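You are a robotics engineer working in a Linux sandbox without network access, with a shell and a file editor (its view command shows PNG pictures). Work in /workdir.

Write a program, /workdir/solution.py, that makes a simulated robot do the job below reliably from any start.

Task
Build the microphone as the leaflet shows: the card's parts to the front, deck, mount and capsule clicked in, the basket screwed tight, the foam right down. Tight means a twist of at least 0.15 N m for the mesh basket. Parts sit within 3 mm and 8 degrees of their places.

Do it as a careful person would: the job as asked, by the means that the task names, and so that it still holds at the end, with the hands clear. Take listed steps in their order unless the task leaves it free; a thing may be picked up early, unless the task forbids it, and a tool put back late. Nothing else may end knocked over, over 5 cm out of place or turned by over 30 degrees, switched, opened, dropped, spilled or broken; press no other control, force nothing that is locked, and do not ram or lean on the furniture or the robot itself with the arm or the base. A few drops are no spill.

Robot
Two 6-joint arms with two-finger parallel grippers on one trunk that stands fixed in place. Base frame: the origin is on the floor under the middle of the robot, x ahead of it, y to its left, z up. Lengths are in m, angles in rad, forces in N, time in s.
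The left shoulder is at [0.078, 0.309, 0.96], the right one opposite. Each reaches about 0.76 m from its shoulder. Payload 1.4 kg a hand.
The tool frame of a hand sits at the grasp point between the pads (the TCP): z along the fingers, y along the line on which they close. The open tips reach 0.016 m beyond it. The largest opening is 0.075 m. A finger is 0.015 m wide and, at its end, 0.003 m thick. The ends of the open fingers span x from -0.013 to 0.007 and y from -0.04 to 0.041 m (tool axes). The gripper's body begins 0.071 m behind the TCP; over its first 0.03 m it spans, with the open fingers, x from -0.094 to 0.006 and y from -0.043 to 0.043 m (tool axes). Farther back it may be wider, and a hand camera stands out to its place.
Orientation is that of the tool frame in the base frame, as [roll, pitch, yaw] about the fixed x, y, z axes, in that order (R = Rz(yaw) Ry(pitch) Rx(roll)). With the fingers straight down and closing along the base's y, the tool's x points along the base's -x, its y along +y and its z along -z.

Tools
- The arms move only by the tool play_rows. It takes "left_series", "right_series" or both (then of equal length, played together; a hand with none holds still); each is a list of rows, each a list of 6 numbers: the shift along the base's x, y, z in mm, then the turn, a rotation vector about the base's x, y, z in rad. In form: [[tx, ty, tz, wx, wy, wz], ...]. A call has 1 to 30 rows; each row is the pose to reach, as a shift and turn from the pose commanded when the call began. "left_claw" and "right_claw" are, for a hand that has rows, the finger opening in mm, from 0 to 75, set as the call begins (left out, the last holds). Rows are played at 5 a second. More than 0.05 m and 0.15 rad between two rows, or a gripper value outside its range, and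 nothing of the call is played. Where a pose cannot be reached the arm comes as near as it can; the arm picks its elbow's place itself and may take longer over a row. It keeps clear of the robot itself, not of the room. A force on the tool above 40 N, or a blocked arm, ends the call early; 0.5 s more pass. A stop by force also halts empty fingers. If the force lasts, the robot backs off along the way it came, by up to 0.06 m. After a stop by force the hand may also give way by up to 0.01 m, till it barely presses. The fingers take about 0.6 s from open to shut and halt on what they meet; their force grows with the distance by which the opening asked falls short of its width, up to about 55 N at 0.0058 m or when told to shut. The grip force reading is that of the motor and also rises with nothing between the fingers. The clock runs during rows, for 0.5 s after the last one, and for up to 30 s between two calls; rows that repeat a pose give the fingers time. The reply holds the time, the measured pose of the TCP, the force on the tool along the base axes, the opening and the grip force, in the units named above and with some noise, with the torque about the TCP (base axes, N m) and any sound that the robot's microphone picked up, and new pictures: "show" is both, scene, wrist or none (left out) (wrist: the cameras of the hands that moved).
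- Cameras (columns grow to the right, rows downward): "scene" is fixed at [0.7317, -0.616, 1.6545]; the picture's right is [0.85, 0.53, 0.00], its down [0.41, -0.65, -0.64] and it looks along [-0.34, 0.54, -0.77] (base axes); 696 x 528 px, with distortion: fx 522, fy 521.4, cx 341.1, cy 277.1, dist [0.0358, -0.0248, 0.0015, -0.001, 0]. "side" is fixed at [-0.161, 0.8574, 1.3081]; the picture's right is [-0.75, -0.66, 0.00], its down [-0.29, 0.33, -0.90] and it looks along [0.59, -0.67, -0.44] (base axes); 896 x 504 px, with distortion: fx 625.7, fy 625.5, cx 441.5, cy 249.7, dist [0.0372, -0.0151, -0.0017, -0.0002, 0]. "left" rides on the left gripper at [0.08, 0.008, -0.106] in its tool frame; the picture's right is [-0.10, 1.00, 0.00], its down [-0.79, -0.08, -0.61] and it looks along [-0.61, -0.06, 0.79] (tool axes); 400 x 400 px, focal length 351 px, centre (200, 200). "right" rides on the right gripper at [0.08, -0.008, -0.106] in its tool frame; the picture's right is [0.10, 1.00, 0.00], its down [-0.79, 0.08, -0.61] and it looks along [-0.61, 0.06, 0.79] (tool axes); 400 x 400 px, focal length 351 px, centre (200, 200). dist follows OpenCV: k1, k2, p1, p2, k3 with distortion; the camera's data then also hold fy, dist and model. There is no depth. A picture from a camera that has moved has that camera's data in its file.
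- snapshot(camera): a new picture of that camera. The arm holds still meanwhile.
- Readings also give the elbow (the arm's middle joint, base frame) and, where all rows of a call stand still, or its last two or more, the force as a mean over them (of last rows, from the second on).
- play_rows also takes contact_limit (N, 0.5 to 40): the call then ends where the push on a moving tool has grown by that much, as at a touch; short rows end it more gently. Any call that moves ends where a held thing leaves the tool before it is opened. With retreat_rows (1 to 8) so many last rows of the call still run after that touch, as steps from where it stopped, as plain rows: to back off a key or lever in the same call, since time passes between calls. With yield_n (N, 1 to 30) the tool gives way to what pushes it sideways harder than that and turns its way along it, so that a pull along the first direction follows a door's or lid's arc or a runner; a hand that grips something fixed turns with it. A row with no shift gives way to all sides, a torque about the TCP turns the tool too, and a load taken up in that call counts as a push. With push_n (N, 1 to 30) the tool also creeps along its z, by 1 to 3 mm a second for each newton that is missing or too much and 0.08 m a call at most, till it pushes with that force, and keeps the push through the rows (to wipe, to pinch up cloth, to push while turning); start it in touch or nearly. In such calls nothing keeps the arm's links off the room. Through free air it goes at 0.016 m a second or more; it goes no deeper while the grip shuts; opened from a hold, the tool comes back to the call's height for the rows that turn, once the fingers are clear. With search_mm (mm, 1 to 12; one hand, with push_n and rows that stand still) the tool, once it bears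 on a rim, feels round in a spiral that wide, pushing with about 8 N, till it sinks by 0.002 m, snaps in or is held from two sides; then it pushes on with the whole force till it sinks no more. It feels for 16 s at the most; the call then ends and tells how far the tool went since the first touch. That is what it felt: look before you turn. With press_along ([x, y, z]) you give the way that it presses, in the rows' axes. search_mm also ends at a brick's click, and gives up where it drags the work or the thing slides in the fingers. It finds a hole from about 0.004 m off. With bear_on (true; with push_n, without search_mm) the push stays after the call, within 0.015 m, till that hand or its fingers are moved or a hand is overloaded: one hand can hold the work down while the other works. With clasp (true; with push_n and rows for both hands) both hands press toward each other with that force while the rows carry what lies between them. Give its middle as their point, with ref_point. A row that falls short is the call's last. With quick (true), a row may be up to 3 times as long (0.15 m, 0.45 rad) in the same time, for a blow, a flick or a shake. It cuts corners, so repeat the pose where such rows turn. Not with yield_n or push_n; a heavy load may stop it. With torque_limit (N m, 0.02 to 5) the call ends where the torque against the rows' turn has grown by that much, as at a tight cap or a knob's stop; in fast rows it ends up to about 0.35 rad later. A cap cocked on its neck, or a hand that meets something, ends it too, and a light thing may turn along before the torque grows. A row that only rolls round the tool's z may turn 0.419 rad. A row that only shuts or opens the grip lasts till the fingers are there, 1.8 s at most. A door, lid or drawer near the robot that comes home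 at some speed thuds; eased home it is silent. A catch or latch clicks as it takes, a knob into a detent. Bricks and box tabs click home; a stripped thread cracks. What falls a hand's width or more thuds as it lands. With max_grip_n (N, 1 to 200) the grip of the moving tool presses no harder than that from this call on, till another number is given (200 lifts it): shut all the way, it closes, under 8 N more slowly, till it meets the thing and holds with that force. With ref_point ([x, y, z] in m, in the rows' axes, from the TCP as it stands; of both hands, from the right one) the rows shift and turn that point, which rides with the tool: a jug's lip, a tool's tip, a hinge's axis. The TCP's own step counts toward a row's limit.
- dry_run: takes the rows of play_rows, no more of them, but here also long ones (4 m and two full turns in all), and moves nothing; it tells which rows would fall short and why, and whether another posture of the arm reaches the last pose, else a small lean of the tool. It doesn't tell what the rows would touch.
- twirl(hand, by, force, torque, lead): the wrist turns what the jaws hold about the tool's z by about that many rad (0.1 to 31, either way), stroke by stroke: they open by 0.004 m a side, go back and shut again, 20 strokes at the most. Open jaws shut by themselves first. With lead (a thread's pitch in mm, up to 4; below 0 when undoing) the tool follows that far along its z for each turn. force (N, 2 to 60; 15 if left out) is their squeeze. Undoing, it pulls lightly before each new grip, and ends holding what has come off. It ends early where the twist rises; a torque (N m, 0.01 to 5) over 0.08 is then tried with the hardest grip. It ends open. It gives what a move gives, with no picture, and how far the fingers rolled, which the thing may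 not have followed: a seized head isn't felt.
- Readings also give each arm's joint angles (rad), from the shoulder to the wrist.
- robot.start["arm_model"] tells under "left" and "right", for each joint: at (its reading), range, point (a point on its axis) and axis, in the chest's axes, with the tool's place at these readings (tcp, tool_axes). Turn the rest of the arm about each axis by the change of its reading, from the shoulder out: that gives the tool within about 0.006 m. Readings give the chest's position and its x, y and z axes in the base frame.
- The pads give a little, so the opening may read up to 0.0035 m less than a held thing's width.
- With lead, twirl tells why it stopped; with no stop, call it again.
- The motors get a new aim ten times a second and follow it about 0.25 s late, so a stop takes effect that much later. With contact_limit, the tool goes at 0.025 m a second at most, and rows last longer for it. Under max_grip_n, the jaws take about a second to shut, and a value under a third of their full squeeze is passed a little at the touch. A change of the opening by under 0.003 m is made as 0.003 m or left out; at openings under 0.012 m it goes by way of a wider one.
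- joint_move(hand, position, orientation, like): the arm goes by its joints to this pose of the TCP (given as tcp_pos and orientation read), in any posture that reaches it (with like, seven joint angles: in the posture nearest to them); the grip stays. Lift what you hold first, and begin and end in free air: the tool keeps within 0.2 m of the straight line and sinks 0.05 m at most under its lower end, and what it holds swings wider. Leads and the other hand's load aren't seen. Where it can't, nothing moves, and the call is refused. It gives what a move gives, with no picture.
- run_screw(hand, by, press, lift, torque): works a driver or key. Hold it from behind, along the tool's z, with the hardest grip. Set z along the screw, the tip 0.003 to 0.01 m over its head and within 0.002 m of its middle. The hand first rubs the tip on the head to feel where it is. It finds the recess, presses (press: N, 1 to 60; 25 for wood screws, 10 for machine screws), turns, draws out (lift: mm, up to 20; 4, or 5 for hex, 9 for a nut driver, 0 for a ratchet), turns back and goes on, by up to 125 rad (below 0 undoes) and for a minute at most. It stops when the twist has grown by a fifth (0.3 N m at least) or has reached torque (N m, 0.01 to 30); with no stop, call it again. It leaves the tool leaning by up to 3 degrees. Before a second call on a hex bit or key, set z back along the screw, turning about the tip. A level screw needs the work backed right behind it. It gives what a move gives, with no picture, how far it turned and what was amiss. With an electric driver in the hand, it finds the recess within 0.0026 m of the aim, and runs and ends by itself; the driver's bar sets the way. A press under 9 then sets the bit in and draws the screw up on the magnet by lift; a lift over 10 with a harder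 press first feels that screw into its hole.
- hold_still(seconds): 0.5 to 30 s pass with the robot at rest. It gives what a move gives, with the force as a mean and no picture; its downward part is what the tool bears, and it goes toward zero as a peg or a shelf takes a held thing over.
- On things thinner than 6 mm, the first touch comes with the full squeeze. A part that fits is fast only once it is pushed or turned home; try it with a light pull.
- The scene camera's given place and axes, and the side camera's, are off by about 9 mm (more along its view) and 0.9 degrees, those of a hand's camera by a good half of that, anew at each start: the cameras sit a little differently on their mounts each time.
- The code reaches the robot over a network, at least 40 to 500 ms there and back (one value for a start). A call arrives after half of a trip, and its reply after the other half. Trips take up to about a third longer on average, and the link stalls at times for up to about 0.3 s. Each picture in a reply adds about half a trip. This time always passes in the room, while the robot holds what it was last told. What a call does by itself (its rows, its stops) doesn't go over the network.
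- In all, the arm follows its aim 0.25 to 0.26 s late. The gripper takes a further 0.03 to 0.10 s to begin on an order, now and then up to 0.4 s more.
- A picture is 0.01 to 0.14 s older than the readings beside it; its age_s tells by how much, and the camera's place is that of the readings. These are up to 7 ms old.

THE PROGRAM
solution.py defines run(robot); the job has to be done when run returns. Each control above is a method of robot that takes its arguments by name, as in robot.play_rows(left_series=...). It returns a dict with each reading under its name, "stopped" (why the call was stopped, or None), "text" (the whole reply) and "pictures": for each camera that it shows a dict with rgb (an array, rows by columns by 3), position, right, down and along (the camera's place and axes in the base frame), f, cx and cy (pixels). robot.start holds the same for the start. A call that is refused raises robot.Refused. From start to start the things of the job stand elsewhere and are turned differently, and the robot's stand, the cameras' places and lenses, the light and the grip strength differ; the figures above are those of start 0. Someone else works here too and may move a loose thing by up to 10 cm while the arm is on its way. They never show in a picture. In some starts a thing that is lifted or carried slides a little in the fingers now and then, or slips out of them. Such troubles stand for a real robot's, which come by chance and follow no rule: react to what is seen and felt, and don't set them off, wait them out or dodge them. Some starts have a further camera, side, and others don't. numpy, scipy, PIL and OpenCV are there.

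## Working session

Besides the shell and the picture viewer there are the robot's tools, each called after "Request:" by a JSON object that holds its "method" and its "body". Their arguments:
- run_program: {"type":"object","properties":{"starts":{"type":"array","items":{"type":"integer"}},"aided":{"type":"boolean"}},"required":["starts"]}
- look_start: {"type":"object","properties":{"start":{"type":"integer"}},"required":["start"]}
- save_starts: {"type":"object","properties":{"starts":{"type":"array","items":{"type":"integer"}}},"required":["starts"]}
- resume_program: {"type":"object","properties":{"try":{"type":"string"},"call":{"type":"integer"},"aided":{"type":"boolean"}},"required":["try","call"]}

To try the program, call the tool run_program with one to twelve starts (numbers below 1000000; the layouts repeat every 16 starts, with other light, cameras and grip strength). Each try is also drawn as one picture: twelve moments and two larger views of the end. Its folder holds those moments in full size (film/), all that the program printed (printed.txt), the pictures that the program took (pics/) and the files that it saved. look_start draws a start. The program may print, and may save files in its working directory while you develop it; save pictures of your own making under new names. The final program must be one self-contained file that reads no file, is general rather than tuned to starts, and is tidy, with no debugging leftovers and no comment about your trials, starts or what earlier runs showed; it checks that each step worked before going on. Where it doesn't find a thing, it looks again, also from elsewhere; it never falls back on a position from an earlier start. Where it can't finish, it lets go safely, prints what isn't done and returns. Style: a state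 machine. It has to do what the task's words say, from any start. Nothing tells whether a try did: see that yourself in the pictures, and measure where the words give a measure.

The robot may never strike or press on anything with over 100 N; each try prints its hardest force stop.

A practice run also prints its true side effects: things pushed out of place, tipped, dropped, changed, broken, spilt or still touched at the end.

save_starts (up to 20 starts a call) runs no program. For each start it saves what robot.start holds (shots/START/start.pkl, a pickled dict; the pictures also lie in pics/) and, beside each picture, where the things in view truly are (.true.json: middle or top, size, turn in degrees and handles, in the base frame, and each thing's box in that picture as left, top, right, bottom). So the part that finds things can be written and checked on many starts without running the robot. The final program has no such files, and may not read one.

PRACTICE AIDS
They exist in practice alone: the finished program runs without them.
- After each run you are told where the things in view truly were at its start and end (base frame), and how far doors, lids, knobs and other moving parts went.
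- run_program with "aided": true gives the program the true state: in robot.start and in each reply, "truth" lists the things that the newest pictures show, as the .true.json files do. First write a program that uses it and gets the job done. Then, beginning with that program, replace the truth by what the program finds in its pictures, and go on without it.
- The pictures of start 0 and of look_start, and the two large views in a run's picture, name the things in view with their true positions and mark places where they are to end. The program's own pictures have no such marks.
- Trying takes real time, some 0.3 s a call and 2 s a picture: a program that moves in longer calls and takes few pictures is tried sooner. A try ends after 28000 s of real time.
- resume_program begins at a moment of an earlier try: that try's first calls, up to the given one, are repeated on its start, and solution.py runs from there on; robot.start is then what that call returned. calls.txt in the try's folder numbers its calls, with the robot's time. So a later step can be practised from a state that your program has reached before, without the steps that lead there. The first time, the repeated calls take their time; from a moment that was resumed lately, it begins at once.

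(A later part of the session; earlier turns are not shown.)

```bash
cd /workdir && cat src/m7_find.py
```

```text
# ----------------------------------------------------------------------------- finding things

COLOUR_LOW, COLOUR_STEP = np.array([-1.5, -1.9, -2.7, 0]), np.array([0.1, 0.1, 0.3, 0.06])
COLOUR_BINS = (34, 32, 14, 7)
COARSE_PIXELS = np.stack(np.meshgrid(np.arange(0, 400, 2), np.arange(0, LOWEST_ROW, 2)), -1)
SIGHT_LINES = unit(np.array([v for v in itertools.product(range(-2, 3), repeat=3) if np.abs(v).max() == 2]))
DEVICE_TOP = 0.836
AT_REST = np.array([0.004, 0.004, 0.0004, 0.004, 0.004, 0.08])
IN_NEST = np.array([0.001, 0.001, 0.0005, 0.02, 0.02, 0.03])
LEANING = np.array([0.003, 0.003, 0.002, 0.08, 0.08, 0.08])


@functools.cache
def surface(shape, count=400):
    """Evenly spread points on a shape with their normals and materials, the sight lines open to them, and its area."""
    triangles, normals = (np.vstack([getattr(solid, name) for solid in shape.solids]) for name in ("triangles", "facing"))
    materials = np.concatenate([np.full(len(solid.facing), solid.material) for solid in shape.solids])
    areas = np.cumsum(norm(np.cross(triangles[:, 1] - triangles[:, 0], triangles[:, 2] - triangles[:, 0])) / 2)
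    which, a, b = Halton(3, seed=0).random(3 * count).T
    which = np.searchsorted(areas, which * areas[-1])
    points = np.einsum("kn,nkj->nj", [1 - np.sqrt(a), np.sqrt(a) * b, np.sqrt(a) * (1 - b)], triangles[which])
    bare = ~np.any([solid.contains(points + normals[which] * 1e-5) for solid in shape.solids], 0)
    points, which = points[bare][:count], which[bare][:count]
    eyes = shape.centre + SIGHT_LINES * 10 * shape.radius
    open_ = [(cast(points - eye, [(shape, frame(-eye))])[0] > 0.999) | (((eye - points) * normals[which]).sum(1) < 0)
             for eye in eyes]
    return np.float32(points), np.float32(normals[which]), materials[which], np.array(open_), areas[-1] * bare.mean()


def colour_density(colours, material):
    middle, spread = np.float32(COLOURS[MATERIALS[material]])
    return 0.036 / spread.prod() * (1 + (((colours - middle) / spread) ** 2).sum(-1) / 5) ** -4.5


class Evidence:
    """How much likelier some views get when a shape is added to the things that are already placed."""

    def __init__(self, views, things):
        self.views = views
        self.eyes = np.array([view.camera.pose() for view in views])
        colours = np.array([view.colours[:LOWEST_ROW] for view in views])
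        cells = np.clip(((colours - COLOUR_LOW) / COLOUR_STEP).astype(int), 0, np.array(COLOUR_BINS) - 1)
        cells = np.ravel_multi_index(np.moveaxis(cells, -1, 0), COLOUR_BINS)
        counts = np.bincount(cells.ravel(), minlength=np.prod(COLOUR_BINS)).reshape(COLOUR_BINS) / cells.size
        self.colours = colours
        self.common = np.float32(gaussian_filter(counts, 0.6).ravel() / COLOUR_STEP.prod() + 0.003)[cells]
        self.depth, self.usual = np.full(cells.shape, np.inf, np.float32), self.common.copy()
        self._odds = {}
        for k, view in enumerate(views):
            self._paint(k, [*things, *view.fingers])

    def _paint(self, k, things):
        view = self.views[k]
        depth, _, material, _ = cast(view.rays(COARSE_PIXELS.reshape(-1, 2)), scene_in(view, things))
        depth, material = (a.reshape(COARSE_PIXELS.shape[:2]).repeat(2, 0).repeat(2, 1) for a in (depth, material))
        front = depth < self.depth[k]
        self.depth[k][front], self.usual[k][front] = depth[front], self.common[k][front]
        for kind in set(np.unique(material[front])) - {0}:
            where = front & (material == kind)
            self.usual[k][where] = (self.common[k][where] + colour_density(self.colours[k][where], kind)) / 2

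    def add(self, thing):
        for k in range(len(self.views)):
            self._paint(k, [thing])
        self._odds = {}

    def odds(self, shape):
        """For each view and each of the shape's materials, the log odds of every pixel; and those materials."""
        if shape not in self._odds:
            kinds = np.unique([solid.material for solid in shape.solids])
            ratios = [colour_density(self.colours, kind) / self.usual for kind in kinds if kind]
            ratios = [np.max(ratios, 0).clip(min=1)] * (0 in kinds) + ratios
            self._odds = {shape: (np.log(np.clip(np.stack(ratios, 1), 0.1, 12)), kinds)}
        return self._odds[shape]

    def guess(self, shape, poses, count):
        """The log odds of a shape in each of many poses, reckoned from so many points of its surface."""
        points, normals, materials, open_, area = surface(shape)
        points, normals, count = points[:count], normals[:count], min(count, len(points))
        odds, kinds = self.odds(shape)
        layer = np.searchsorted(kinds, materials[:count]) * odds[0, 0].size
        total = np.zeros(len(poses))
        for k, view in enumerate(self.views):
            local = np.float32(inverse(self.eyes[k]) @ poses)
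            middle = transform(local, shape.centre)
            rows = np.nonzero((np.abs(middle[:, :2]).max(1) < 0.57 * middle[:, 2] + shape.radius) & (middle[:, 2] > 0.03))[0]
            local = local[rows]
            eye = inverse(local)[:, :3, 3]
            x, y, z = np.moveaxis(local[:, :3, :3] @ points.T + local[:, :3, 3:], 1, 0)
            z = np.maximum(z, 0.02)
            u, v = (np.rint(a / z * np.float32(view.focal) + np.float32(c)).astype(np.int32) for a, c in zip((x, y), view.centre))
            shown = (u >= 0) & (u < 400) & (v >= 0) & (v < LOWEST_ROW)
            pixel = (v * 400 + u) * shown
            shown &= open_[((eye - shape.centre) @ SIGHT_LINES.T).argmax(1), :count] & (z < self.depth[k].take(pixel) + 0.004)
            size = np.maximum(np.float32(eye) @ normals.T - (points * normals).sum(1), 0) / (z * z * z)
            total[rows] += (odds[k].take(pixel + layer) * size * shown).sum(1) * view.focal ** 2 * area / count
        return total

    def weigh(self, shape, pose):
        """The log odds of a shape in one pose, and the number of pixels that it shows with, for each view."""
        odds, kinds = self.odds(shape)
        result = np.zeros((len(self.views), 2))
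        for k, view in enumerate(self.views):
            local = inverse(self.eyes[k]) @ pose
            corners = view.project(transform(local, shape.corners))
            low, high = (np.clip(c, 0, (400, LOWEST_ROW)).astype(int) for c in (corners.min(0), corners.max(0) + 1))
            step = 1 + int(np.sqrt((high - low).prod()) / 70)
            u, v = grid(*(np.arange(a, b, step) for a, b in zip(low, high)))
            depth, _, material, _ = cast(view.rays(np.c_[u, v]), [(shape, local)])
            shown = depth < self.depth[k, v, u] + 0.004
            result[k] = np.array([odds[k, np.searchsorted(kinds, material[shown]), v[shown], u[shown]].sum(), shown.sum()]) * step ** 2
        return result.T

    def darkness(self, mark, poses):
        """How much the pictures speak for a dark mark in each of these poses, in pixels."""
        total = np.zeros(len(poses))
        for k, view in enumerate(self.views):
            local = transform(inverse(self.eyes[k]) @ poses, mark.points)
            pixels, middle = view.project(local), local.mean(1)
            shown = (view.shows(pixels) & (local[..., 2] < read_pixels(self.depth[k].clip(max=9), pixels) + 0.004)).all(1)
            facing = np.maximum(-((poses[:, :3, 2] @ self.eyes[k][:3, :3]) * middle).sum(1), 0)
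            contrast = read_pixels(np.ascontiguousarray(view.colours[..., 2]), pixels) @ mark.weights
            total += shown * mark.area * facing * view.focal ** 2 / middle[:, 2] ** 3 * (contrast / mark.contrast - 0.5)
        return total

    def climb(self, shape, poses, spread, rounds, count, constrain=lambda poses: poses):
        """Improve each pose by ever smaller random nudges. Returns them, best first."""
        random = np.random.default_rng(0)
        for scale in np.geomspace(1, 0.2, rounds):
            nudges = random.normal(size=(12, len(poses), 6)) * spread * scale
            nudges[0] = 0
            trials = constrain(nudged(poses @ frame(shape.centre), nudges) @ frame(-shape.centre))
            scores = self.guess(shape, trials.reshape(-1, 4, 4), count).reshape(len(nudges), -1)
            poses = trials[scores.argmax(0), np.arange(len(poses))]
        return poses[np.argsort(-scores.max(0))]


def distinct(poses, turns, pivot, apart, angle, count):
    """The first few poses that differ from each other by a shift of the pivot or by a turn."""
    chosen = []
    while len(poses) and len(chosen) < count:
        chosen.append(poses[0])
        alike = np.einsum("nij,tij->nt", poses[:, :3, :3], (poses[0] @ turns)[:, :3, :3]).max(1) >= 1 + 2 * np.cos(angle) - 1e-9
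        poses = poses[~alike | (norm(transform(poses, pivot) - transform(poses[0], pivot)) > apart)]
    return np.array(chosen)


def attitudes(part, rests):
    """The different poses at the origin that these rests of a part come to, turned all round."""
    poses = np.vstack([turned(Z, ALL_ROUND) @ rest for rest in rests])
    return distinct(poses, part.turns, ORIGIN, 0.1, 0.3, len(poses))


class Sighting(NamedTuple):
    """A pose with its log odds, its size in pixels and the share of its edges that the pictures have."""
    pose: np.ndarray
    odds: float
    size: float
    agreement: float

    def is_sure(self):
        return self.agreement > 0.53 and self.odds > 0.1 * self.size > 15

    def merit(self):
        return (max(self.odds, 0) + 0.3 * self.size) * self.agreement ** 1.5


class Finder:
    """Finds where a part lies on the bench, from some views."""

    def __init__(self, views, things, shelves):
        self.views, self.things, self.shelves = views, list(things), shelves
        self.evidence = Evidence(views, things)

    def ground(self, points):
        """The height of what lies under these points."""
        height = np.full(points.shape[:-1], TABLE)
        for shelf in self.shelves:
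            over = shelf.distance(points * [1, 1, 0] + Z * shelf.pose[2, 3]) < 0
            height[over] = np.maximum(height[over], shelf.top())
        return height

    def grounded(self, shape, poses):
        points = transform(poses, shape.outer)
        return shifted(poses, Z * (self.ground(points) - points[..., 2]).max(-1)[..., None])

    def candidates(self, part, low, high):
        """Likely poses of a part whose middle lies between two corners on the ground."""
        shape, evidence = part.shape, self.evidence
        step = np.clip(shape.radius / 3.5, 0.006, 0.02)
        x, y = grid(*(np.arange(a, b + step, step) for a, b in zip(low, high)))
        places = np.c_[x, y, 0 * x]
        places = frame(places + Z * self.ground(places)[:, None])
        ways = attitudes(part, [*part.rests, *part.leans])
        poses = places[:, None] @ ways[np.random.default_rng(0).integers(len(ways), size=(len(x), 2))]
        poses = poses.reshape(-1, 4, 4)
        for count, keep in ((16, 1500), (64, 300)):
            poses = poses[np.argsort(-evidence.guess(shape, poses, count))[:keep]]
        peaks = transform(distinct(poses, part.turns, shape.centre, shape.radius, np.pi, 3), shape.centre)
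        poses = (frame(peaks * [1, 1, 0])[:, None] @ ways).reshape(-1, 4, 4)
        ground = functools.partial(self.grounded, shape)
        poses = evidence.climb(shape, poses, [step, step, 0, 0, 0, 0.25], 6, 100, ground)
        level = distinct(poses, part.turns, shape.centre, 0.008, 0.6, 4)
        middle = frame(transform(level[0], shape.centre))
        level = np.vstack([level, middle @ turned(Z, [np.pi]) @ inverse(middle) @ level[0]])
        level = evidence.climb(shape, level, [0.003, 0.003, 0, 0, 0, 0.12], 8, 400, ground)
        leaning = evidence.climb(shape, np.vstack([level, level]), [0.004, 0.004, 0, 0.25, 0.25, 0.2], 14, 300, ground)
        return level, distinct(leaning, part.turns, shape.centre, 0.008, 0.4, 3)

    def refine(self, shape, pose, spread, stages=(7, 4, 2.5)):
        """The sighting that fits the edges best, near a pose."""
        shown = self.evidence.weigh(shape, pose)[1]
        thing = loose(pose, shape, spread, pivot=shape.centre)
        sights = [(self.views[k], [thing], [*self.things, *self.views[k].fingers]) for k in np.argsort(-shown)[:5] if shown[k]]
        fit = Fit(sights, thing.unknowns, stages)
        odds, size = self.evidence.weigh(shape, thing.pose()).sum(1)
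        return Sighting(rigid(thing.pose()), odds, size, fit.agreement(thing)[0])

    def find(self, part, low, high, nests=()):
        """The best sighting of a part between two corners on the ground, or in one of its nests."""
        level, leaning = self.candidates(part, low, high)
        options = [self.refine(part.shape, pose, AT_REST) for pose in level]
        options += [self.refine(part.shape, pose, IN_NEST) for pose in (self.likeliest(part, nests) if len(nests) else ())]
        best = max(options, key=Sighting.merit)
        tilted = [self.refine(part.shape, pose, LEANING) for pose in leaning]
        tilted = [s for s in tilted if abs((self.grounded(part.shape, s.pose) - s.pose)[2, 3]) < 0.004]
        tilted = max(tilted, key=Sighting.merit, default=best)
        askew = np.abs(tilted.pose[2, :3] - best.pose[2, :3]).max() > 0.07
        best = tilted if askew and tilted.merit() > 1.04 * best.merit() else best
        return best._replace(pose=self.by_mark(part, best.pose)) if part.mark else best

    def by_mark(self, part, pose):
        """Of the poses that look alike but for the part's mark, the one with the mark where the pictures have it."""
        poses = pose @ part.mark.turns
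        return poses[self.evidence.darkness(part.mark, poses).argmax()]

    def likeliest(self, part, poses):
        """A few different ones of these poses that suit the colours in the pictures best."""
        poses = poses[np.argsort(-self.evidence.guess(part.shape, poses, 200))]
        return distinct(poses, part.turns, part.shape.centre, 0.003, 0.12, 5)

    def find_leaflet(self, board):
        x, y, side = grid(np.arange(-0.08, 0.09, 0.01), np.arange(0.47, 0.75, 0.01), (-1, 1))
        poses = board @ frame(np.c_[x, side * y, 0 * x + TABLE - MAT])
        poses = distinct(poses[np.argsort(-self.evidence.guess(LEAFLET, poses, 400))], np.eye(4)[None], ORIGIN, 0.028, 1, 12)
        return max((self.refine(LEAFLET, pose, [0.02, 0.02, 0, 0, 0, 0.04], (20, 14, 9, 5, 2.5)) for pose in poses),
                   key=lambda sighting: sighting.agreement ** 6 * sighting.size)

    def devices(self, board):
        """Blocks that cover whatever stands behind the board, from where the bare table ends."""
        xs, ys = np.arange(0.114, 0.22, 0.003), np.arange(-0.47, 0.48, 0.02)
        y, x = grid(ys, xs)
        points = transform(board, np.c_[x, y, 0 * x + TABLE - MAT])
        bare, seen = np.zeros((2, len(x)))
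        for view, eye, depth in zip(self.views, self.evidence.eyes, self.evidence.depth):
            local = transform(inverse(eye), points)
            pixels = view.project(local)[:, None]
            shown = view.shows(pixels)[:, 0] & (local[:, 2] > 0) & (read_pixels(depth.clip(max=9), pixels)[:, 0] > local[:, 2])
            weight = shown * (eye[0, 3] < points[:, 0]) / local[:, 2] ** 2
            bare += weight * view.likeness(np.full(len(x), MATERIALS.index("table")), pixels)[:, 0]
            seen += weight
        taken = ((bare + 1) / (seen + 2) < 0.35).reshape(len(ys), len(xs))
        taken = taken & np.c_[taken[:, 2:], np.ones((len(ys), 2), bool)]
        taken[:, -1] = True
        known = (seen.reshape(taken.shape) > 0).mean(1) > 0.5
        blocks = []
        for low, high in itertools.pairwise((-1, -0.3, -0.15, 0, 0.15, 0.3, 1)):
            near = known & (ys > low - 0.08) & (ys < high + 0.08)
            front = np.percentile(xs[taken.argmax(1)][near], 25) if near.sum() > 2 else xs[0]
            blocks.append(box_between((front - 0.007, low - 0.01, -0.05), (0.6, high + 0.01, DEVICE_TOP - MAT), board))
        return blocks

    def accept(self, shape, pose):
        self.things.append(fixed(pose, shape))
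        self.evidence.add(self.things[-1])
```

```bash
cd /workdir && cat src/m8_bench.py src/mb_scout.py
```

```text
# ----------------------------------------------------------------------------- the bench

UNSEEN_ROOM = [TABLE_TOP, box_between((0.29, -1, 0), (1.2, 1, 0.9)),
               box_between((0.38, 0.15, 0), (1.2, 1, 1.03)), box_between((0.38, -1, 0), (1.2, -0.4, 1.03))]
BOARD_HULL = [brick(100, 280, (-50, 0)), brick(7, 21, (0, 30)).moved(frame(RACK_PLACE)),
              brick(9, 12, (0, 11.6)).moved(frame(HOLDER_PLACE))]
LEAFLET_HULL = [brick((-8, 4), 213, (-3, 310)).moved(frame((-0.0965, 0, 0), about(Y, 0.52))), brick((-40, 88), 128, (0, 210))]
IN_HAND = np.array([0.003, 0.0005, 0.003, 0.03, 0.08, 0.03])
IN_PLACE = np.array([0.0003, 0.0003, 0.0004, 0.004, 0.004, 0.01])
SEATING = np.array([0.0007, 0.0007, 0.004, 0.03, 0.03, 0.03])
FOOT_SLIDE = np.array([0.002, 0.002, 0.0002, 0.002, 0.002, 0.03])
FROM_AFAR, FROM_NEAR = (14, 7, 4, 2.5), (7, 4, 2.5)
GOOD_CALIBRATION = 0.42


class Match(NamedTuple):
    """How well the pictures bear out a thing's edges and its colours, from 0 to 1, and how many edge points show."""
    edges: float
    points: int
    colours: float

    @property
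    def quality(self):
        return self.edges ** 0.5 * self.colours ** 0.25

    def merit(self):
        return self.edges ** 2 * np.sqrt(self.colours * self.points)


def colour_agreement(views, things):
    """For each thing, how well the pixels that should show it suit its materials."""
    pixels = COARSE_PIXELS[1::2, 1::2].reshape(-1, 2)
    sums, counts = np.zeros((2, len(things)))
    for view in views:
        _, thing, material, _ = cast(view.rays(pixels), scene_in(view, things))
        hit = thing >= 0
        sums += np.bincount(thing[hit], view.likeness(material[hit], pixels[hit, None], True)[:, 0], len(things))
        counts += np.bincount(thing[hit], minlength=len(things))
    return sums / np.maximum(counts, 1)


class Bench:
    """What is known about the things on the bench, kept up to date from the hands' cameras."""

    def __init__(self, rig):
        self.rig = rig
        self.tint = {hand: MAT_COLOUR for hand in HANDS}
        self.board = self.leaflet = None
        self.furniture = UNSEEN_ROOM
        self.parts = kit()
        self.foot = self.parts[0]
        self.built = [self.foot]
        self.lost = []
        self.failures = []

    def holder(self, part):
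        return next((arm for arm in self.rig.arms.values() if arm.held is part), None)

    def standing(self, without=()):
        """The parts whose places are known and that no hand holds."""
        return [p for p in self.parts if p.pose is not None and p not in without and not self.holder(p)]

    def beneath(self, part):
        """The built parts other than this one."""
        return [other for other in self.built if other is not part]

    def open_clips(self, part):
        """How many of the clips from the foot up to this part have not caught."""
        return sum(bool(other.click) for other in self.parts[:self.parts.index(part) + 1]) - self.rig.clips()

    def microphone(self):
        """All that is built, as one part in the foot's frame."""
        whole = copy.copy(self.foot)
        whole.shape = Shape(*(Solid(MATERIALS[solid.material], transform(inverse(whole.pose) @ part.pose, solid.corners))
                              for part in self.built for solid in part.shape.solids))
        return whole

    def place(self, part, pose):
        """Note a part's pose; the foot takes along what is built on it."""
        for other in self.built[1:] if part is self.foot else ():
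            other.pose = rigid(pose @ inverse(part.pose) @ other.pose)
        part.pose = pose

    def lose(self, part):
        if part not in self.lost:
            self.lost.append(part)

    def blocks(self, without=()):
        """All that is in the way, with room for the lost parts wherever they may have got to."""
        blocks = [block.moved(part.pose) for part in self.standing(without) for block in part.hull]
        for part in (part for part in self.lost if part not in without):
            top = max(p.pose[2, 3] + 2 * p.shape.radius for p in self.built) if part is self.foot else MAT + 0.08
            blocks.append(box_between((*(part.pose[:2, 3] - 0.13), TABLE), (*(part.pose[:2, 3] + 0.13), top)))
        return self.furniture + blocks

    def bystanders(self, part):
        """The blocks of all that a hand has no business to come close to while it moves a part."""
        loose_parts = self.standing([part, *self.built])
        return self.furniture[2:] + [block.moved(other.pose) for other in loose_parts for block in other.hull]

    def failures_near(self, arm, tools):
        """How many attempts of this arm have gone wrong with its tool in much the same poses."""
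        return sum((hand == arm.hand) & (norm((tools - tool)[..., :2, 3]) < 0.015)
                   & ((tools[..., :3, :3] * tool[:3, :3]).sum((-1, -2)) > 1 + 2 * np.cos(0.27)) for hand, tool in self.failures)

    @staticmethod
    def load(arm):
        return arm.held.balls(arm.grip) if arm.held else None

    def body(self, arm, q=None):
        """Balls that cover an arm with what it holds."""
        balls = [finger_balls(arm.opening)[::4], finger_balls(WIDE_OPEN)[::3], hand_balls(arm)]
        balls += [self.load(arm)] * bool(arm.held)
        return placed_balls(arm, arm.joints() if q is None else q, np.vstack(balls))

    def space(self, arm, without=()):
        return Space(arm, self.blocks(without), self.body(self.rig.other(arm)), load=self.load(arm))

    def fixtures(self):
        things = [fixed(self.board, BOARD), fixed(self.board @ frame(RACK_PLACE), RACK),
                  fixed(self.board @ frame(HOLDER_PLACE), HOLDER)]
        return things if self.leaflet is None else [*things, fixed(self.leaflet, LEAFLET)]

    def finder(self, views, wanted, others=()):
        """A finder for the wanted parts among all that is known."""
        known = self.standing(wanted)
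        shelves = [BOARD_HULL[0].moved(self.board)] + [p.hull[0].moved(p.pose) for p in known if p is self.foot]
        return Finder(views, [*self.fixtures(), *others, *(fixed(part.pose, part.shape) for part in known)], shelves)

    def views(self, *arms):
        """New views from these arms, and the stances of both."""
        pictures = self.rig.photograph(*arms)
        stances = {arm: Stance(arm) for arm in self.rig.arms.values()}
        return [View(stances[arm], pictures[arm.hand], self.tint[arm.hand]) for arm in arms], stances

    def find_tints(self, sights):
        """Take the colour that the mat has in each camera as that camera's tint."""
        pixels = np.transpose(grid(np.arange(4, 400, 8), np.arange(4, LOWEST_ROW, 8)))
        for hand in HANDS:
            own = [(view, things) for view, things, _ in sights if view.stance.arm.hand == hand]
            mat = np.vstack([view.rgb[pixels[:, 1], pixels[:, 0]][cast(view.rays(pixels), scene_in(view, things))[2] == 1]
                             for view, things in own])
            self.tint[hand] = np.median(mat, 0) if len(mat) > 100 else MAT_COLOUR
            for view, _ in own:
                view.balance(self.tint[hand])

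    def calibrate(self, views):
        """Find the mat, and from it and the fingers the arms' errors. Returns the fit and how well it matched."""
        board = loose(find_board(views), BOARD, [0.04, 0.04, 0, 0, 0, 0.08])
        unknowns = [u for view in views for u in view.stance.unknowns] + board.unknowns
        sights = [(view, [board, *view.fingers], []) for view in views]
        Fit([(view, [board], []) for view in views], unknowns, (120, 70))
        for _ in range(4):
            self.find_tints(sights)
            Fit(sights, unknowns, (50, 40, 25, 25))
            self.find_tints(sights)
            fit = Fit(sights, unknowns, (14, 14, 9, 6, 4, 3, 2.5))
            matches = {arm: np.median([[fit.agreement(thing, view)[0] for thing in things]
                                       for view, things, _ in sights if view.stance.arm is arm], 0).min()
                       for arm in self.rig.arms.values()}
            if min(matches.values()) > GOOD_CALIBRATION:
                break
            min(matches, key=matches.get).errors.value[12:15] = RANDOM.normal(size=3) * ARM_ERROR_SPREAD[12:15]
        self.board = rigid(board.pose())
        return fit, min(matches.values())

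    def steady(self, views):
        """Correct the places of these views by the mat."""
        board, *fixtures = self.fixtures()
        Fit([(view, [board, *view.fingers], fixtures) for view in views],
            [u for view in views for u in view.stance.unknowns], FROM_NEAR)
        return views

    def placings(self, stances, spreads):
        """Every part as a thing to fit: in a hand, on the foot, or at rest; spreads gives their freedom."""
        foot_shift = Unknown(spreads.get(self.foot, FOOT_SLIDE))
        things = {}
        for part in self.parts:
            arm = self.holder(part)
            if arm:
                things[part] = stances[arm].carrying(lambda x, grip=arm.grip: small_motion(x) @ grip,
                                                     [Unknown(spreads.get(part, IN_HAND))], part.shape)
            elif part.pose is not None:
                spread = np.zeros(6) if part is self.foot else spreads.get(part, IN_PLACE)
                own = loose(part.pose, part.shape, spread, pivot=part.shape.centre)
                things[part] = own if part not in self.built else Placed(
                    lambda x, y, place=own.place, foot=self.foot.pose: nudged(foot, x) @ inverse(foot) @ place(y),
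                    [foot_shift, *own.unknowns], part.shape)
        return things

    def _match(self, views, stances, parts, spreads, stages):
        """Fit these parts to the views. Returns their matches, the fit, and all parts as fitted things."""
        things = self.placings(stances, spreads)
        board, *fixtures = self.fixtures()
        matched, looking = [things[part] for part in parts], [view.stance for view in views]
        hiding = fixtures + [thing for part, thing in things.items() if part not in parts]
        hiding += [finger for stance in stances.values() if stance not in looking for finger in stance.fingers()]
        traced = [*matched, board, *(finger for view in views for finger in view.fingers)]
        fit = Fit([(view, traced, hiding) for view in views], [u for thing in looking + matched for u in thing.unknowns], stages)
        colours = colour_agreement(views, traced + hiding)
        return {part: Match(*fit.agreement(thing), colour) for part, thing, colour in zip(parts, matched, colours)}, fit, things

    def _suppose(self, part, pose, stances):
        arm = self.holder(part)
        if arm:
            arm.grip = rigid(inverse(stances[arm].pose()) @ pose)
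        else:
            part.pose = rigid(pose)

    def examine(self, arms, parts, spreads=None, stages=FROM_AFAR, trials=()):
        """Look from these arms and correct the poses of these parts. Returns how well each one matched.

        trials are further poses in which the first part may be.
        """
        views, stances = self.views(*arms)
        outcomes = [self._match(views, stances, parts, spreads or {}, stages)]
        if len(trials):
            finder = self.finder(views, parts[:1], [finger for stance in stances.values() for finger in stance.fingers()])
            for pose in finder.likeliest(parts[0], trials):
                self._suppose(parts[0], pose, stances)
                outcomes.append(self._match(views, stances, parts, spreads or {}, stages))
        merits = [matches[parts[0]].merit() for matches, _, _ in outcomes]
        matches, fit, things = outcomes[np.argmax([1.1 * merits[0], *merits[1:]])]
        fit.apply()
        for arm in arms:
            arm.trim = small_motion(stances[arm].unknowns[1].value)
        for part, thing in things.items():
            self._suppose(part, thing.pose(), stances)
        return matches


# ----------------------------------------------------------------------------- looking round

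WORKPLACE = np.array([0.45, -0.06, MAT])
SEARCHED = np.array([[-0.16, -0.42, 0], [0.13, 0.42, 0]])
SEARCH_ORDER = ("foam", "tube", "foot", "card", "basket", "deck", "capsule", "mount")


def in_open_view(cameras, points):
    """Which points each camera pose shows beside and between its fingers, and how far off they are."""
    local = transform(inverse(cameras), points)
    u, v = np.moveaxis(local[..., :2] / np.maximum(local[..., 2:], 1e-3) * 351 + 200, -1, 0)
    inside = (local[..., 2] > 0) & (np.abs(u - 200) < 180) & (v > 20)
    return inside & ((v < 150) | ((np.abs(u - 200) < 70) & (v < 290))), norm(local)


def patch(low, high, step=0.03):
    """Points at the height of the parts, between two corners on the ground."""
    x, y = grid(*(np.linspace(a, b, 2 + int((b - a) / step)) for a, b in zip(low[:2], high[:2])))
    return np.c_[x, y, 0 * x + MAT + 0.02]


class Scout:
    """Searches the bench with the hands' cameras."""

    def __init__(self, hands):
        self.hands, self.bench, self.rig = hands, hands.bench, hands.rig

    def view_from(self, arm, q):
        self.hands.go(arm, q)
        return self.bench.views(arm)[0]

    def free_arms(self):
        """The arms that hold nothing, one after the other, each with wide fingers and the bench to itself."""
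        for arm in self.rig.arms.values():
            if not arm.held:
                self.hands.get_ready(arm)
                yield arm

    def overview(self):
        """One view from high up for each hand."""
        views = []
        for arm in self.free_arms():
            side = np.sign(SHOULDER[arm.hand][1])
            q, sight = camera_poses(arm, WORKPLACE - Y * side * 0.06, (0.42, 0.5), (200, 110), 6000)
            roll = np.abs((arm.pose(q) @ arm.camera_seat())[:, 2, 0])
            cost = roll - 3 * sight @ unit([0.3, -side, -1.1]) + 10 * (self.bench.space(arm).clearance(q) < 0.03)
            views += self.view_from(arm, q[cost.argmin()])
        return views

    def cover(self, points, count, distances=(0.27, 0.42)):
        """So many views for each free hand, which between them show these points."""
        views, seen = [], np.zeros(len(points))
        for arm in self.free_arms():
            own = np.where((points[:, 1] - points[:, 1].mean()) * np.sign(SHOULDER[arm.hand][1]) > -0.05, 1, 0.3)
            targets = points[RANDOM.choice(len(points), 24, p=own / own.sum())]
            q = np.vstack([camera_poses(arm, target, distances, (200, 95), 300)[0] for target in targets])
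            q = q[self.bench.space(arm).clearance(q) > 0.03]
            cameras = arm.pose(q) @ arm.camera_seat()
            shown, far = in_open_view(cameras, points)
            steep = cameras[:, 2, 3:] - points[:, 2] > 0.55 * far
            worth = shown * steep * np.minimum(1, np.mean(distances) / far) ** 4 * own
            for _ in range(count if len(q) else 0):
                best = (24 * worth @ 0.3 ** seen / len(points) - travel(arm.joints(), q)).argmax()
                views += self.view_from(arm, q[best])
                seen += worth[best]
                worth[travel(q[best], q) < 0.08] *= 0.3
        return views

    def nests(self, part):
        """The places off the ground where a part can be."""
        nests = [self.bench.board @ nest for nest in part.nests]
        return np.array(nests + list(part.way_home() if part.base in self.bench.built and part in self.bench.lost else ()))

    def survey(self):
        """Calibrate the arms, and find the furniture and the parts. Returns the parts that remain doubtful."""
        bench = self.bench
        views = self.overview()
        views += self.cover(transform(find_board(views), patch((-0.13, -0.39), (0.13, 0.39)) - Z * MAT), 5)
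        fit, agreement = bench.calibrate(views)
        if agreement <= GOOD_CALIBRATION:
            for arm in self.rig.arms.values():
                arm.errors = Unknown(ARM_ERROR_SPREAD, ARM_ERROR_MEAN)
            raise Trouble("the mat does not show clearly")
        fit.learn(*(arm.errors for arm in self.rig.arms.values()))
        finder = bench.finder(views, bench.parts)
        leaflet = finder.find_leaflet(bench.board)
        if leaflet.agreement > GOOD_MATCH:
            bench.leaflet = leaflet.pose
            finder.accept(LEAFLET, leaflet.pose)
        corners, doubtful = transform(bench.board, SEARCHED)[:, :2], []
        for part in sorted(bench.parts, key=lambda part: SEARCH_ORDER.index(part.name)):
            sighting = finder.find(part, *corners, self.nests(part))
            part.pose = sighting.pose
            if sighting.is_sure():
                finder.accept(part.shape, part.pose)
            else:
                doubtful.append(part)
        tall = UNSEEN_ROOM[2:] if bench.leaflet is None else [block.moved(bench.leaflet) for block in LEAFLET_HULL]
        bench.furniture = [TABLE_TOP, *(block.moved(bench.board) for block in BOARD_HULL), *finder.devices(bench.board), *tall]
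        return doubtful

    def locate(self, part):
        """Search for a part round its last known place, then all over the bench, then round the best guess."""
        bench, place = self.bench, part.middle()
        wanted, sought = (bench.built, bench.microphone()) if part is bench.foot else ([part], part)
        for reach, count in ((0.14, 2), (None, 4), (0.05, 2)):
            low, high = transform(bench.board, SEARCHED * 1.1) if reach is None else (place - reach, place + reach)
            views = bench.steady(self.cover(patch(low, high), count, (0.27, 0.42) if reach is None else (0.2, 0.36)))
            sighting = bench.finder(views, wanted).find(sought, low[:2], high[:2], self.nests(part))
            place = transform(sighting.pose, sought.shape.centre)
            if sighting.is_sure():
                bench.place(part, sighting.pose)
                return
        raise Trouble(f"the {part.name} is nowhere to be seen")

    def face(self, part):
        """Bring the nearer hand's camera to see a part of the microphone from its front or back. Returns that arm."""
        arm = min(self.rig.arms.values(), key=lambda arm: norm(SHOULDER[arm.hand] - part.middle()))
        self.hands.get_ready(arm)
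        other = self.rig.other(arm)
        return self.hands.watch(other, transform(part.home(), part.shape.centre), [other.pose()], self.bench.foot.pose[:3, 0])

    def tell_ends(self, part):
        """Look at both ends of a lying part, to see which one has the mark."""
        blocks, scores = self.bench.blocks([part]), np.zeros(len(part.mark.turns))
        for end in part.pose @ part.mark.turns:
            target, options = transform(end, part.mark.points.mean(0)), []
            for arm in self.rig.arms.values():
                q, sight = camera_poses(arm, target, (0.14, 0.3), (200, 130), 4000)
                eyes = (arm.pose(q) @ arm.camera_seat())[:, :3, 3]
                lines = target + (eyes - target) * np.linspace(0.03, 0.6, 30)[:, None, None]
                open_ = np.min([block.distance(lines).min(0) for block in blocks], 0) > 0.001
                worth = -(sight @ end[:3, 2]) / norm(eyes - target) * open_ * (Space(arm, blocks).clearance(q) > 0.025)
                options += [(worth.max(), arm, q[worth.argmax()])] if len(q) else []
            worth, arm, q = max(options, key=lambda option: option[0])
            if worth > 1:
                self.hands.get_ready(arm)
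                finder = self.bench.finder(self.bench.steady(self.view_from(arm, q)), [part])
                sighting = finder.refine(part.shape, part.pose, AT_REST, FROM_AFAR)
                if sighting.agreement < GOOD_MATCH:
                    raise Lost(part)
                scores += finder.evidence.darkness(part.mark, sighting.pose @ part.mark.turns)
                if np.ptp(scores) > 25:
                    break
        part.pose = part.pose @ part.mark.turns[scores.argmax()]
```

```bash
cd /workdir && cat src/m3_plan.py src/ma_hands.py
```

```text
# ----------------------------------------------------------------------------- keeping clear

TABLE, MAT = 0.76, 0.769
FINGER_TIP, FINGER_FRONT = 0.0162, 0.0068
FINGER_LEVELS = np.array([16.2, 12, 7.5, 2.5, -3, -9, -16, -24, -33, -42, -50, -66]) / 1e3


class Block:
    """A box, or a cylinder about its z axis, that is in the way."""

    def __init__(self, pose, half, round_=False):
        self.pose, self.half, self.round = pose, np.asarray(half, float), round_

    def moved(self, pose):
        return Block(pose @ self.pose, self.half, self.round)

    def top(self):
        return self.pose[2, 3] + np.abs(self.pose[2, :3]) @ self.half

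    def skin(self):
        """Points on the block's edges and sides."""
        if self.round:
            angle = np.linspace(0, 2 * np.pi, 6 + int(self.half[0] / 0.003), endpoint=False)
            ring = np.c_[np.cos(angle), np.sin(angle)]
        else:
            ring = np.array(list(itertools.product((-1, 0, 1), repeat=2)))
        levels = np.linspace(-1, 1, 2 + int(self.half[2] / 0.015))
        return transform(self.pose, np.array([(*point, z) for point in ring for z in levels]) * self.half)

    def distance(self, points):
        local = np.abs((points - self.pose[:3, 3]) @ self.pose[:3, :3])
        if self.round:
            beyond = np.stack([norm(local[..., :2]), local[..., 2]], -1) - self.half[1:]
        else:
            beyond = local - self.half
        return norm(np.maximum(beyond, 0)) + np.minimum(beyond.max(-1), 0)


def box_between(low, high, pose=np.eye(4)):
    low, high = np.array(low), np.array(high)
    return Block(pose @ frame((low + high) / 2), (high - low) / 2)


ROBOT_STAND = [box_between((-0.15, -0.45, 0), (0.13, 0.45, 0.91)), Block(frame((0, 0, 1)), (0.06, 0.06, 1), True)]
TABLE_TOP = box_between((0.2, -1, 0), (1.2, 1, TABLE))


def finger_back(z):
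    return np.interp(z, [-0.05, -0.044, -0.035, -0.02, 0, FINGER_TIP], [-0.093, -0.073, -0.056, -0.039, -0.02, -0.007])


def finger_thickness(z):
    return np.interp(z, [-0.064, -0.0097, FINGER_TIP], [0.0295, 0.007, 0.0025])


def finger_balls(opening):
    """Points on the edges and faces of both fingers, as balls of no size in the tool frame."""
    balls = []
    for z, side in itertools.product(FINGER_LEVELS, (-1, 1)):
        for y, step in ((opening / 2, 0.016), (opening / 2 + finger_thickness(z), 0.026)):
            count = 2 + int((FINGER_FRONT - finger_back(z)) / step + 0.2)
            balls += [(x, side * y, z, 0) for x in np.linspace(finger_back(z), FINGER_FRONT, count)]
    return np.array(balls)


def hand_balls(arm):
    """Balls that cover the gripper's body and its camera, in the tool frame."""
    camera = transform(arm.mount, [0, 0, -0.011])
    balls = [(x, y, -0.075, 0.017) for x in np.linspace(-0.083, -0.005, 5) for y in (-0.03, -0.01, 0.01, 0.03)]
    balls += [(-0.044, 0, z, 0.042) for z in (-0.115, -0.15)] + [(*camera, 0.028)]
    balls += [(*point, 0.015) for point in np.linspace([-0.005, 0, -0.125], camera, 5)[:-1]]
    return np.array(balls)


def placed_balls(arm, q, balls):
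    """Centres and radii of the given tool-frame balls, followed by those that cover the arm's links."""
    tool, places, _ = chain(q)
    links = [places[..., a, None, :] + (places[..., b, None, :] - places[..., a, None, :]) * t[:, None]
             for a, b, t in ((1, 2, np.linspace(0.3, 1, 4)), (2, 3, np.linspace(0.2, 1, 5)), (3, 4, np.ones(1)))]
    centres = np.concatenate([transform(tool, balls[:, :3]), *links], -2)
    return transform(arm.base(), centres), np.r_[balls[:, 3], [0.05] * 7, [0.043] * 3]


def gap_between(centres, radii, blocks):
    """The least distance between balls and blocks, up to 5 cm."""
    gap = np.full(centres.shape[:-2], 0.05)
    for group in (radii == 0, radii > 0):
        points = centres[..., group, :]
        middle = points.mean(-2)
        reach = norm(points - middle[..., None, :]).max(-1) + radii[group].max()
        for block in blocks:
            near = block.distance(middle) - reach < gap
            gap[near] = np.minimum(gap[near], (block.distance(points[near]) - radii[group]).min(-1))
    return gap


class Space:
    """The room as one arm meets it, with a given finger opening and load."""

    def __init__(self, arm, blocks, other=None, opening=None, load=None):
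        self.arm, self.blocks = arm, blocks
        self.balls = np.vstack([finger_balls(arm.opening if opening is None else opening), hand_balls(arm)]
                               + ([] if load is None else [load]))
        self.other = other

    def gap(self, q, blocks):
        """How far the arm stays from these blocks."""
        return gap_between(*placed_balls(self.arm, q, self.balls), blocks)

    def clearance(self, q):
        """How far the arm stays from everything, the robot itself included."""
        q = np.asarray(q)
        if q.ndim > 1 and len(q) > 1000:
            return np.concatenate([self.clearance(part) for part in np.array_split(q, 1 + len(q) // 1000)])
        centres, radii = placed_balls(self.arm, q, self.balls)
        gap = gap_between(centres, radii, self.blocks)
        outer = centres[..., :-10, :]
        for block in ROBOT_STAND:
            gap = np.minimum(gap, (block.distance(outer) - radii[:-10]).min(-1))
        own = norm(outer[..., ::4, None, :] - centres[..., None, -10:-3, :]) - radii[:-10:4, None] - radii[-10:-3]
        gap = np.minimum(gap, own.min((-1, -2)) + 0.01)
        if self.other is not None:
            coarse = (radii > 0) | (np.arange(len(radii)) % 4 == 0)
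            a, b = centres[..., coarse, :], self.other[0]
            apart = np.sqrt(np.maximum((a * a).sum(-1)[..., None] + (b * b).sum(-1) - 2 * a @ b.T, 0))
            gap = np.minimum(gap, (apart - radii[coarse, None] - self.other[1]).min((-1, -2)) - 0.012)
        return gap

    def is_free(self, a, b, margin):
        """Whether the straight joint path keeps the margin, which may be less close to its ends."""
        t = np.linspace(0, 1, 3 + int(travel(a, b) / 0.014))
        gaps = self.clearance(a + (b - a) * t[:, None])
        along = t * travel(a, b)
        needed = np.minimum(margin, np.minimum(gaps[0] + 0.2 * along, gaps[-1] + 0.2 * along[::-1]) - 0.002)
        return bool(np.all(gaps >= needed))

    def exits(self, q):
        """Joint angles with the hand raised or drawn back from where it is at q."""
        pose = self.arm.pose(q)
        ways = unit([Z, -pose[:3, 2], Z - pose[:3, 2], Z - X, Z + 1.5 * Y, Z - 1.5 * Y])
        exits, room = self.arm.solve(shifted(pose, np.vstack([ways * distance for distance in (0.03, 0.07, 0.13)])))
        exits = exits[room > 0.02]
        return exits[self.clearance(exits) > min(self.clearance(q[None])[0] - 0.002, 0.012)]

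    def route(self, start, goal, margin=0.025):
        """Corners of a free joint path from start to goal, or None."""
        if self.is_free(start, goal, margin):
            return [start, goal]
        spread = RANDOM.uniform(0.08, 0.45, (400, 1))
        vias = start + (goal - start) * RANDOM.uniform(0, 1, (400, 1)) + RANDOM.normal(size=(400, 6)) * spread
        vias += np.array([0, -0.35, 0, 0.1, 0, 0]) * RANDOM.uniform(0, 5, (400, 1)) * spread
        vias = np.clip(vias, JOINT_LOW + 0.08, JOINT_HIGH - 0.08)
        vias = vias[self.clearance(vias) > margin + 0.003]
        vias = vias[np.argsort(travel(start, vias) + travel(vias, goal))]
        nodes = np.vstack([start, goal, self.exits(start), self.exits(goal), vias[:15], vias[15::12]])
        lengths = travel(nodes[:, None], nodes[None]) + 0.04
        tried = set()
        while len(tried) < 400:
            before = dijkstra(lengths, indices=0, return_predecessors=True)[1]
            if before[1] < 0:
                break
            path = [1]
            while path[-1]:
                path.append(before[path[-1]])
            for a, b in zip(path[1:], path):
                if (a, b) not in tried and not self.is_free(nodes[a], nodes[b], margin):
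                    lengths[a, b] = lengths[b, a] = np.inf
                tried.add((a, b))
                if np.isinf(lengths[a, b]):
                    break
            else:
                return list(nodes[path[::-1]])
        return self.route(start, goal, margin / 2) if margin > 0.015 else None


def travel(a, b):
    """Roughly how far the hand goes between two sets of joint angles."""
    return norm((np.asarray(b) - a) * [0.5, 0.5, 0.42, 0.26, 0.2, 0.13])


def sampled(corners, step):
    """A joint path cut into rows, slower at both ends."""
    lengths = np.r_[0, np.cumsum([travel(a, b) for a, b in zip(corners, corners[1:])])]
    t = np.linspace(0, 1, 3 + int(1.3 * lengths[-1] / step))[1:]
    along = (0.4 * t + 0.6 * t * t * (3 - 2 * t)) * lengths[-1]
    return np.stack([np.interp(along, lengths, column) for column in np.transpose(corners)], -1)


def camera_poses(arm, target, distances, pixel, count=1500):
    """Reachable joint angles at which the hand's camera has the target at that pixel, and the lines of sight."""
    azimuth = heading(target - SHOULDER[arm.hand]) + RANDOM.uniform(-1.2, 1.2, count)
    axes = tool_axes(azimuth, RANDOM.uniform(-0.5, 1.6, count), RANDOM.uniform(-1.5, 1.5, count))
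    seat = arm.camera_seat()
    ray = seat[:3, :3] @ unit([*((np.array(pixel) - 200) / 351), 1])
    spot = seat[:3, 3] + ray * RANDOM.uniform(*distances, (count, 1))
    q, room = arm.solve(frame(target - (axes @ spot[..., None])[..., 0], axes))
    return q[room > 0.05], (axes @ ray)[room > 0.05]


# ----------------------------------------------------------------------------- handling

SOFT_GRIP = 0.0035
GOOD_MATCH = 0.5
PARKED = {hand: frame((0.24, 0.38 * np.sign(SHOULDER[hand][1]), 1.0), tool_axes(0, 0.1)) for hand in HANDS}


class Lost(Trouble):
    """A part is not where it was thought to be."""

    def __init__(self, part):
        super().__init__(f"the {part.name} is not where it was expected")
        self.part = part


class Hands:
    """Moves the arms about, and picks parts up and puts them down."""

    def __init__(self, bench):
        self.bench, self.rig = bench, bench.rig

    def go(self, arm, q, clear_way=True):
        """Move by a free route; the other arm makes way if it has to."""
        route = self.bench.space(arm).route(arm.joints(), q)
        if route is None and clear_way:
            self.park(self.rig.other(arm))
            route = self.bench.space(arm).route(arm.joints(), q)
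        if route is None:
            raise Trouble("there is no free route")
        self.rig.follow(arm, sampled(route, 0.025 if arm.held else 0.04))
        self.check_grip(arm)

    def reach(self, arm, pose):
        self.go(arm, arm.joints_for(pose))

    def park(self, arm):
        q = arm.solve(PARKED[arm.hand])[0]
        if travel(arm.joints(), q) > 0.03:
            self.go(arm, q, clear_way=False)
        if not arm.held and arm.opening < WIDE_OPEN - 0.005:
            self.rig.grip(arm, WIDE_OPEN)

    def get_ready(self, arm, opening=WIDE_OPEN):
        """Give an empty hand the bench to itself, and set its fingers where there is room to."""
        self.park(self.rig.other(arm))
        if Space(arm, self.bench.blocks(), opening=min(opening, WIDE_OPEN)).clearance(arm.joints()[None])[0] < 0.003:
            self.park(arm)
        if abs(arm.opening - opening) > 0.003:
            self.rig.grip(arm, opening)

    def withdraw(self, arm, distance=0.04):
        """Draw the open fingers away from what lies between them."""
        pose = arm.pose()
        ways = unit([Z - pose[:3, 2], Z - 3 * pose[:3, 2], -pose[:3, 2], Z, Z - X, 0.3 * Z - X])
        for goal in shifted(pose, np.vstack([ways, ways / 2]) * distance):
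            if arm.solve(goal)[1] > -0.01:
                self.rig.glide(arm, goal, 0.007)
                return

    def watch(self, arm, point, poses, across):
        """Bring the other hand's camera to see a point from aside and across a direction, clear of this arm at these poses."""
        watcher = self.rig.other(arm)
        q, sight = camera_poses(watcher, point, (0.17, 0.3), (200, 150), 5000)
        eyes = (watcher.pose(q) @ watcher.camera_seat())[:, :3, 3]
        bodies = [self.bench.body(arm, arm.solve(pose)[0]) for pose in poses]
        other = tuple(np.concatenate(part) for part in zip(*bodies))
        cost = (8 * norm(eyes - point) + 2.5 * (unit(sight[:, :2]) @ unit(across[:2])) ** 2 + 4 * (sight[:, 2] + 0.42) ** 2
                + 0.5 * travel(watcher.joints(), q))
        order = np.argsort(cost)
        order = order[Space(watcher, self.bench.blocks(), other).clearance(q[order]) > 0.028]
        if not len(order):
            raise Trouble("the other hand finds no place to look from")
        self.go(watcher, q[order[0]], clear_way=False)
        return watcher

    @staticmethod
    def is_gripping(arm):
        return arm.opening > 0.4 * min(arm.width, 0.012)

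    def check_grip(self, arm):
        """Make sure that the fingers have not closed on nothing."""
        if arm.held and not self.is_gripping(arm):
            raise Trouble(f"the {arm.held.name} slipped out")

    def opening_for(self, arm, part, tool, width):
        """The widest opening for the fingers that the things round a part allow."""
        q = arm.solve(backed_off(tool, np.array([[0], [0.015]])))[0]
        spares = np.array([LOOKING_OPENING, 0.014, 0.01, SPARE_OPENING])
        gaps = np.array([Space(arm, self.bench.blocks([part]), opening=min(width + spare, WIDE_OPEN)).clearance(q).min()
                         for spare in spares])
        return width + spares[np.argmax(gaps >= np.minimum(0.3 * spares, gaps[-1] - 0.0003))]

    def take(self, part, move):
        """Grip a part with the hold chosen for a move."""
        arm, bench = move.arm, self.bench
        self.get_ready(arm, move.width + LOOKING_OPENING)
        part.pose = part.pose @ inverse(move.turn)
        self.reach(arm, backed_off(part.pose @ move.hold, STANDOFF))
        if part.is_guided():
            seen = bench.examine([arm], [part, *bench.beneath(part)], {part: SEATING})
        else:
            seen = bench.examine([arm], [part], {part: AT_REST})
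        if seen[part].quality < GOOD_MATCH:
            raise Lost(part)
        tool = part.pose @ move.hold
        opening = self.opening_for(arm, part, tool, move.width)
        self.rig.grip(arm, opening)
        self.rig.glide(arm, backed_off(tool, 0.018))
        self.rig.settle(arm, backed_off(tool, 0.016), Z * 0.01, 0.001)
        self.rig.glide(arm, backed_off(tool, 0.001), 0.004)
        there = self.rig.settle(arm, tool, Z * 0.01, 0.0008) < 0.004
        grip = inverse(arm.pose()) @ part.pose
        if there:
            self.rig.grip(arm, 0 if part.squeeze else move.width - SOFT_GRIP, part.squeeze or 200)
        if not there or part.squeeze and abs(arm.opening - move.width + 0.0009) > min(0.004, 0.4 * move.width):
            self.rig.grip(arm, opening)
            self.withdraw(arm)
            raise Lost(part) if there else Trouble(f"the fingers do not get round the {part.name}")
        arm.held, arm.width = part, arm.opening
        arm.grip = shifted(grip, -Y * transform(grip, move.hold[:3, 3])[1])

    def lift(self, arm, height=LIFT):
        arm.burden = 1.1 * arm.held.weight
        self.rig.glide(arm, shifted(arm.pose(), Z * height), 0.006, free=False)
        arm.burden = arm.held.weight
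        self.check_grip(arm)

    def find_in_hand(self, arm, arms=None):
        """Measure how the part sits in the hand, also after it has slid. Returns whether it shows there."""
        part, arms, grip = arm.held, arms or [arm], arm.grip
        if self.bench.examine(arms, [part])[part].quality > 0.65:
            return True
        x, z, turn = grid(np.linspace(-0.016, 0.016, 9), np.linspace(-0.016, 0.016, 9), np.linspace(-0.6, 0.6, 9))
        slides = frame(Z * 0.01) @ frame(np.c_[x, 0 * x, z], about(Y, turn)) @ frame(-Z * 0.01)
        shows = self.bench.examine(arms, [part], trials=arm.pose() @ slides @ grip)[part].quality > 0.4
        arm.grip = arm.grip if shows else grip
        return shows

    def let_go(self, arm, play=RELEASE_OPENING):
        part = arm.held
        self.rig.relax(arm)
        part.pose = arm.pose() @ arm.grip
        self.rig.grip(arm, arm.opening + play + 0.001)
        arm.held = None
        self.withdraw(arm)

    def put(self, arm, pose):
        """Set the held part down."""
        part = arm.held
        self.reach(arm, shifted(pose @ inverse(arm.grip), Z * 0.025))
        if part is not self.bench.foot:
            self.find_in_hand(arm)
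        tool = pose @ inverse(arm.grip)
        self.rig.glide(arm, shifted(tool, Z * 0.008), 0.005)
        self.rig.settle(arm, shifted(tool, Z * 0.006), arm.grip[:3, 3], 0.002, 3)
        self.rig.glide(arm, shifted(tool, -Z * 0.003), 0.002, free=False)
        self.let_go(arm)
        part.pose = frame((*part.pose[:2, 3], pose[2, 3]), pose[:3, :3])
        if self.bench.examine([arm], [part], {part: AT_REST * [1, 1, 1, 1, 1, 1.5]}, (25, *FROM_AFAR))[part].quality < GOOD_MATCH:
            raise Lost(part)

    def lay_down(self, arm):
        """Get rid of the held part at a near place on the mat."""
        move = Chooser(self.bench, arm.held).putting_down()
        if move is None:
            raise Trouble(f"there is no place to put the {arm.held.name}")
        self.put(arm, move.goal)

    def come_clear(self, arm):
        """After a trouble: see what the hand still holds, and raise it from whatever it is near."""
        if not arm.burden:
            self.rig.relax(arm)
        part, shows = arm.held, True
        if part:
            shows = self.is_gripping(arm) and (part is self.bench.foot or self.find_in_hand(arm))
            part.pose = arm.pose() @ arm.grip
            if not self.is_gripping(arm) or not (shows or part.squeeze):
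                arm.held, arm.burden = None, 0.0
                self.bench.lose(part)
        if arm.held and part.is_guided():
            if part.rise() < part.engaged + 0.002:
                self.let_go(arm)
            else:
                self.lift(arm, part.mouths[0] + HOVER - part.rise())
        space = self.bench.space(arm, self.bench.lost)
        exits = [q for q in space.exits(arm.joints()) if space.is_free(arm.joints(), q, 0.01)]
        if exits and arm.pose()[2, 3] < MAT + 0.13:
            self.rig.follow(arm, sampled([arm.joints(), max(exits, key=lambda q: arm.pose(q)[2, 3])], 0.015))
        if arm.held and not shows:
            self.lay_down(arm)
```

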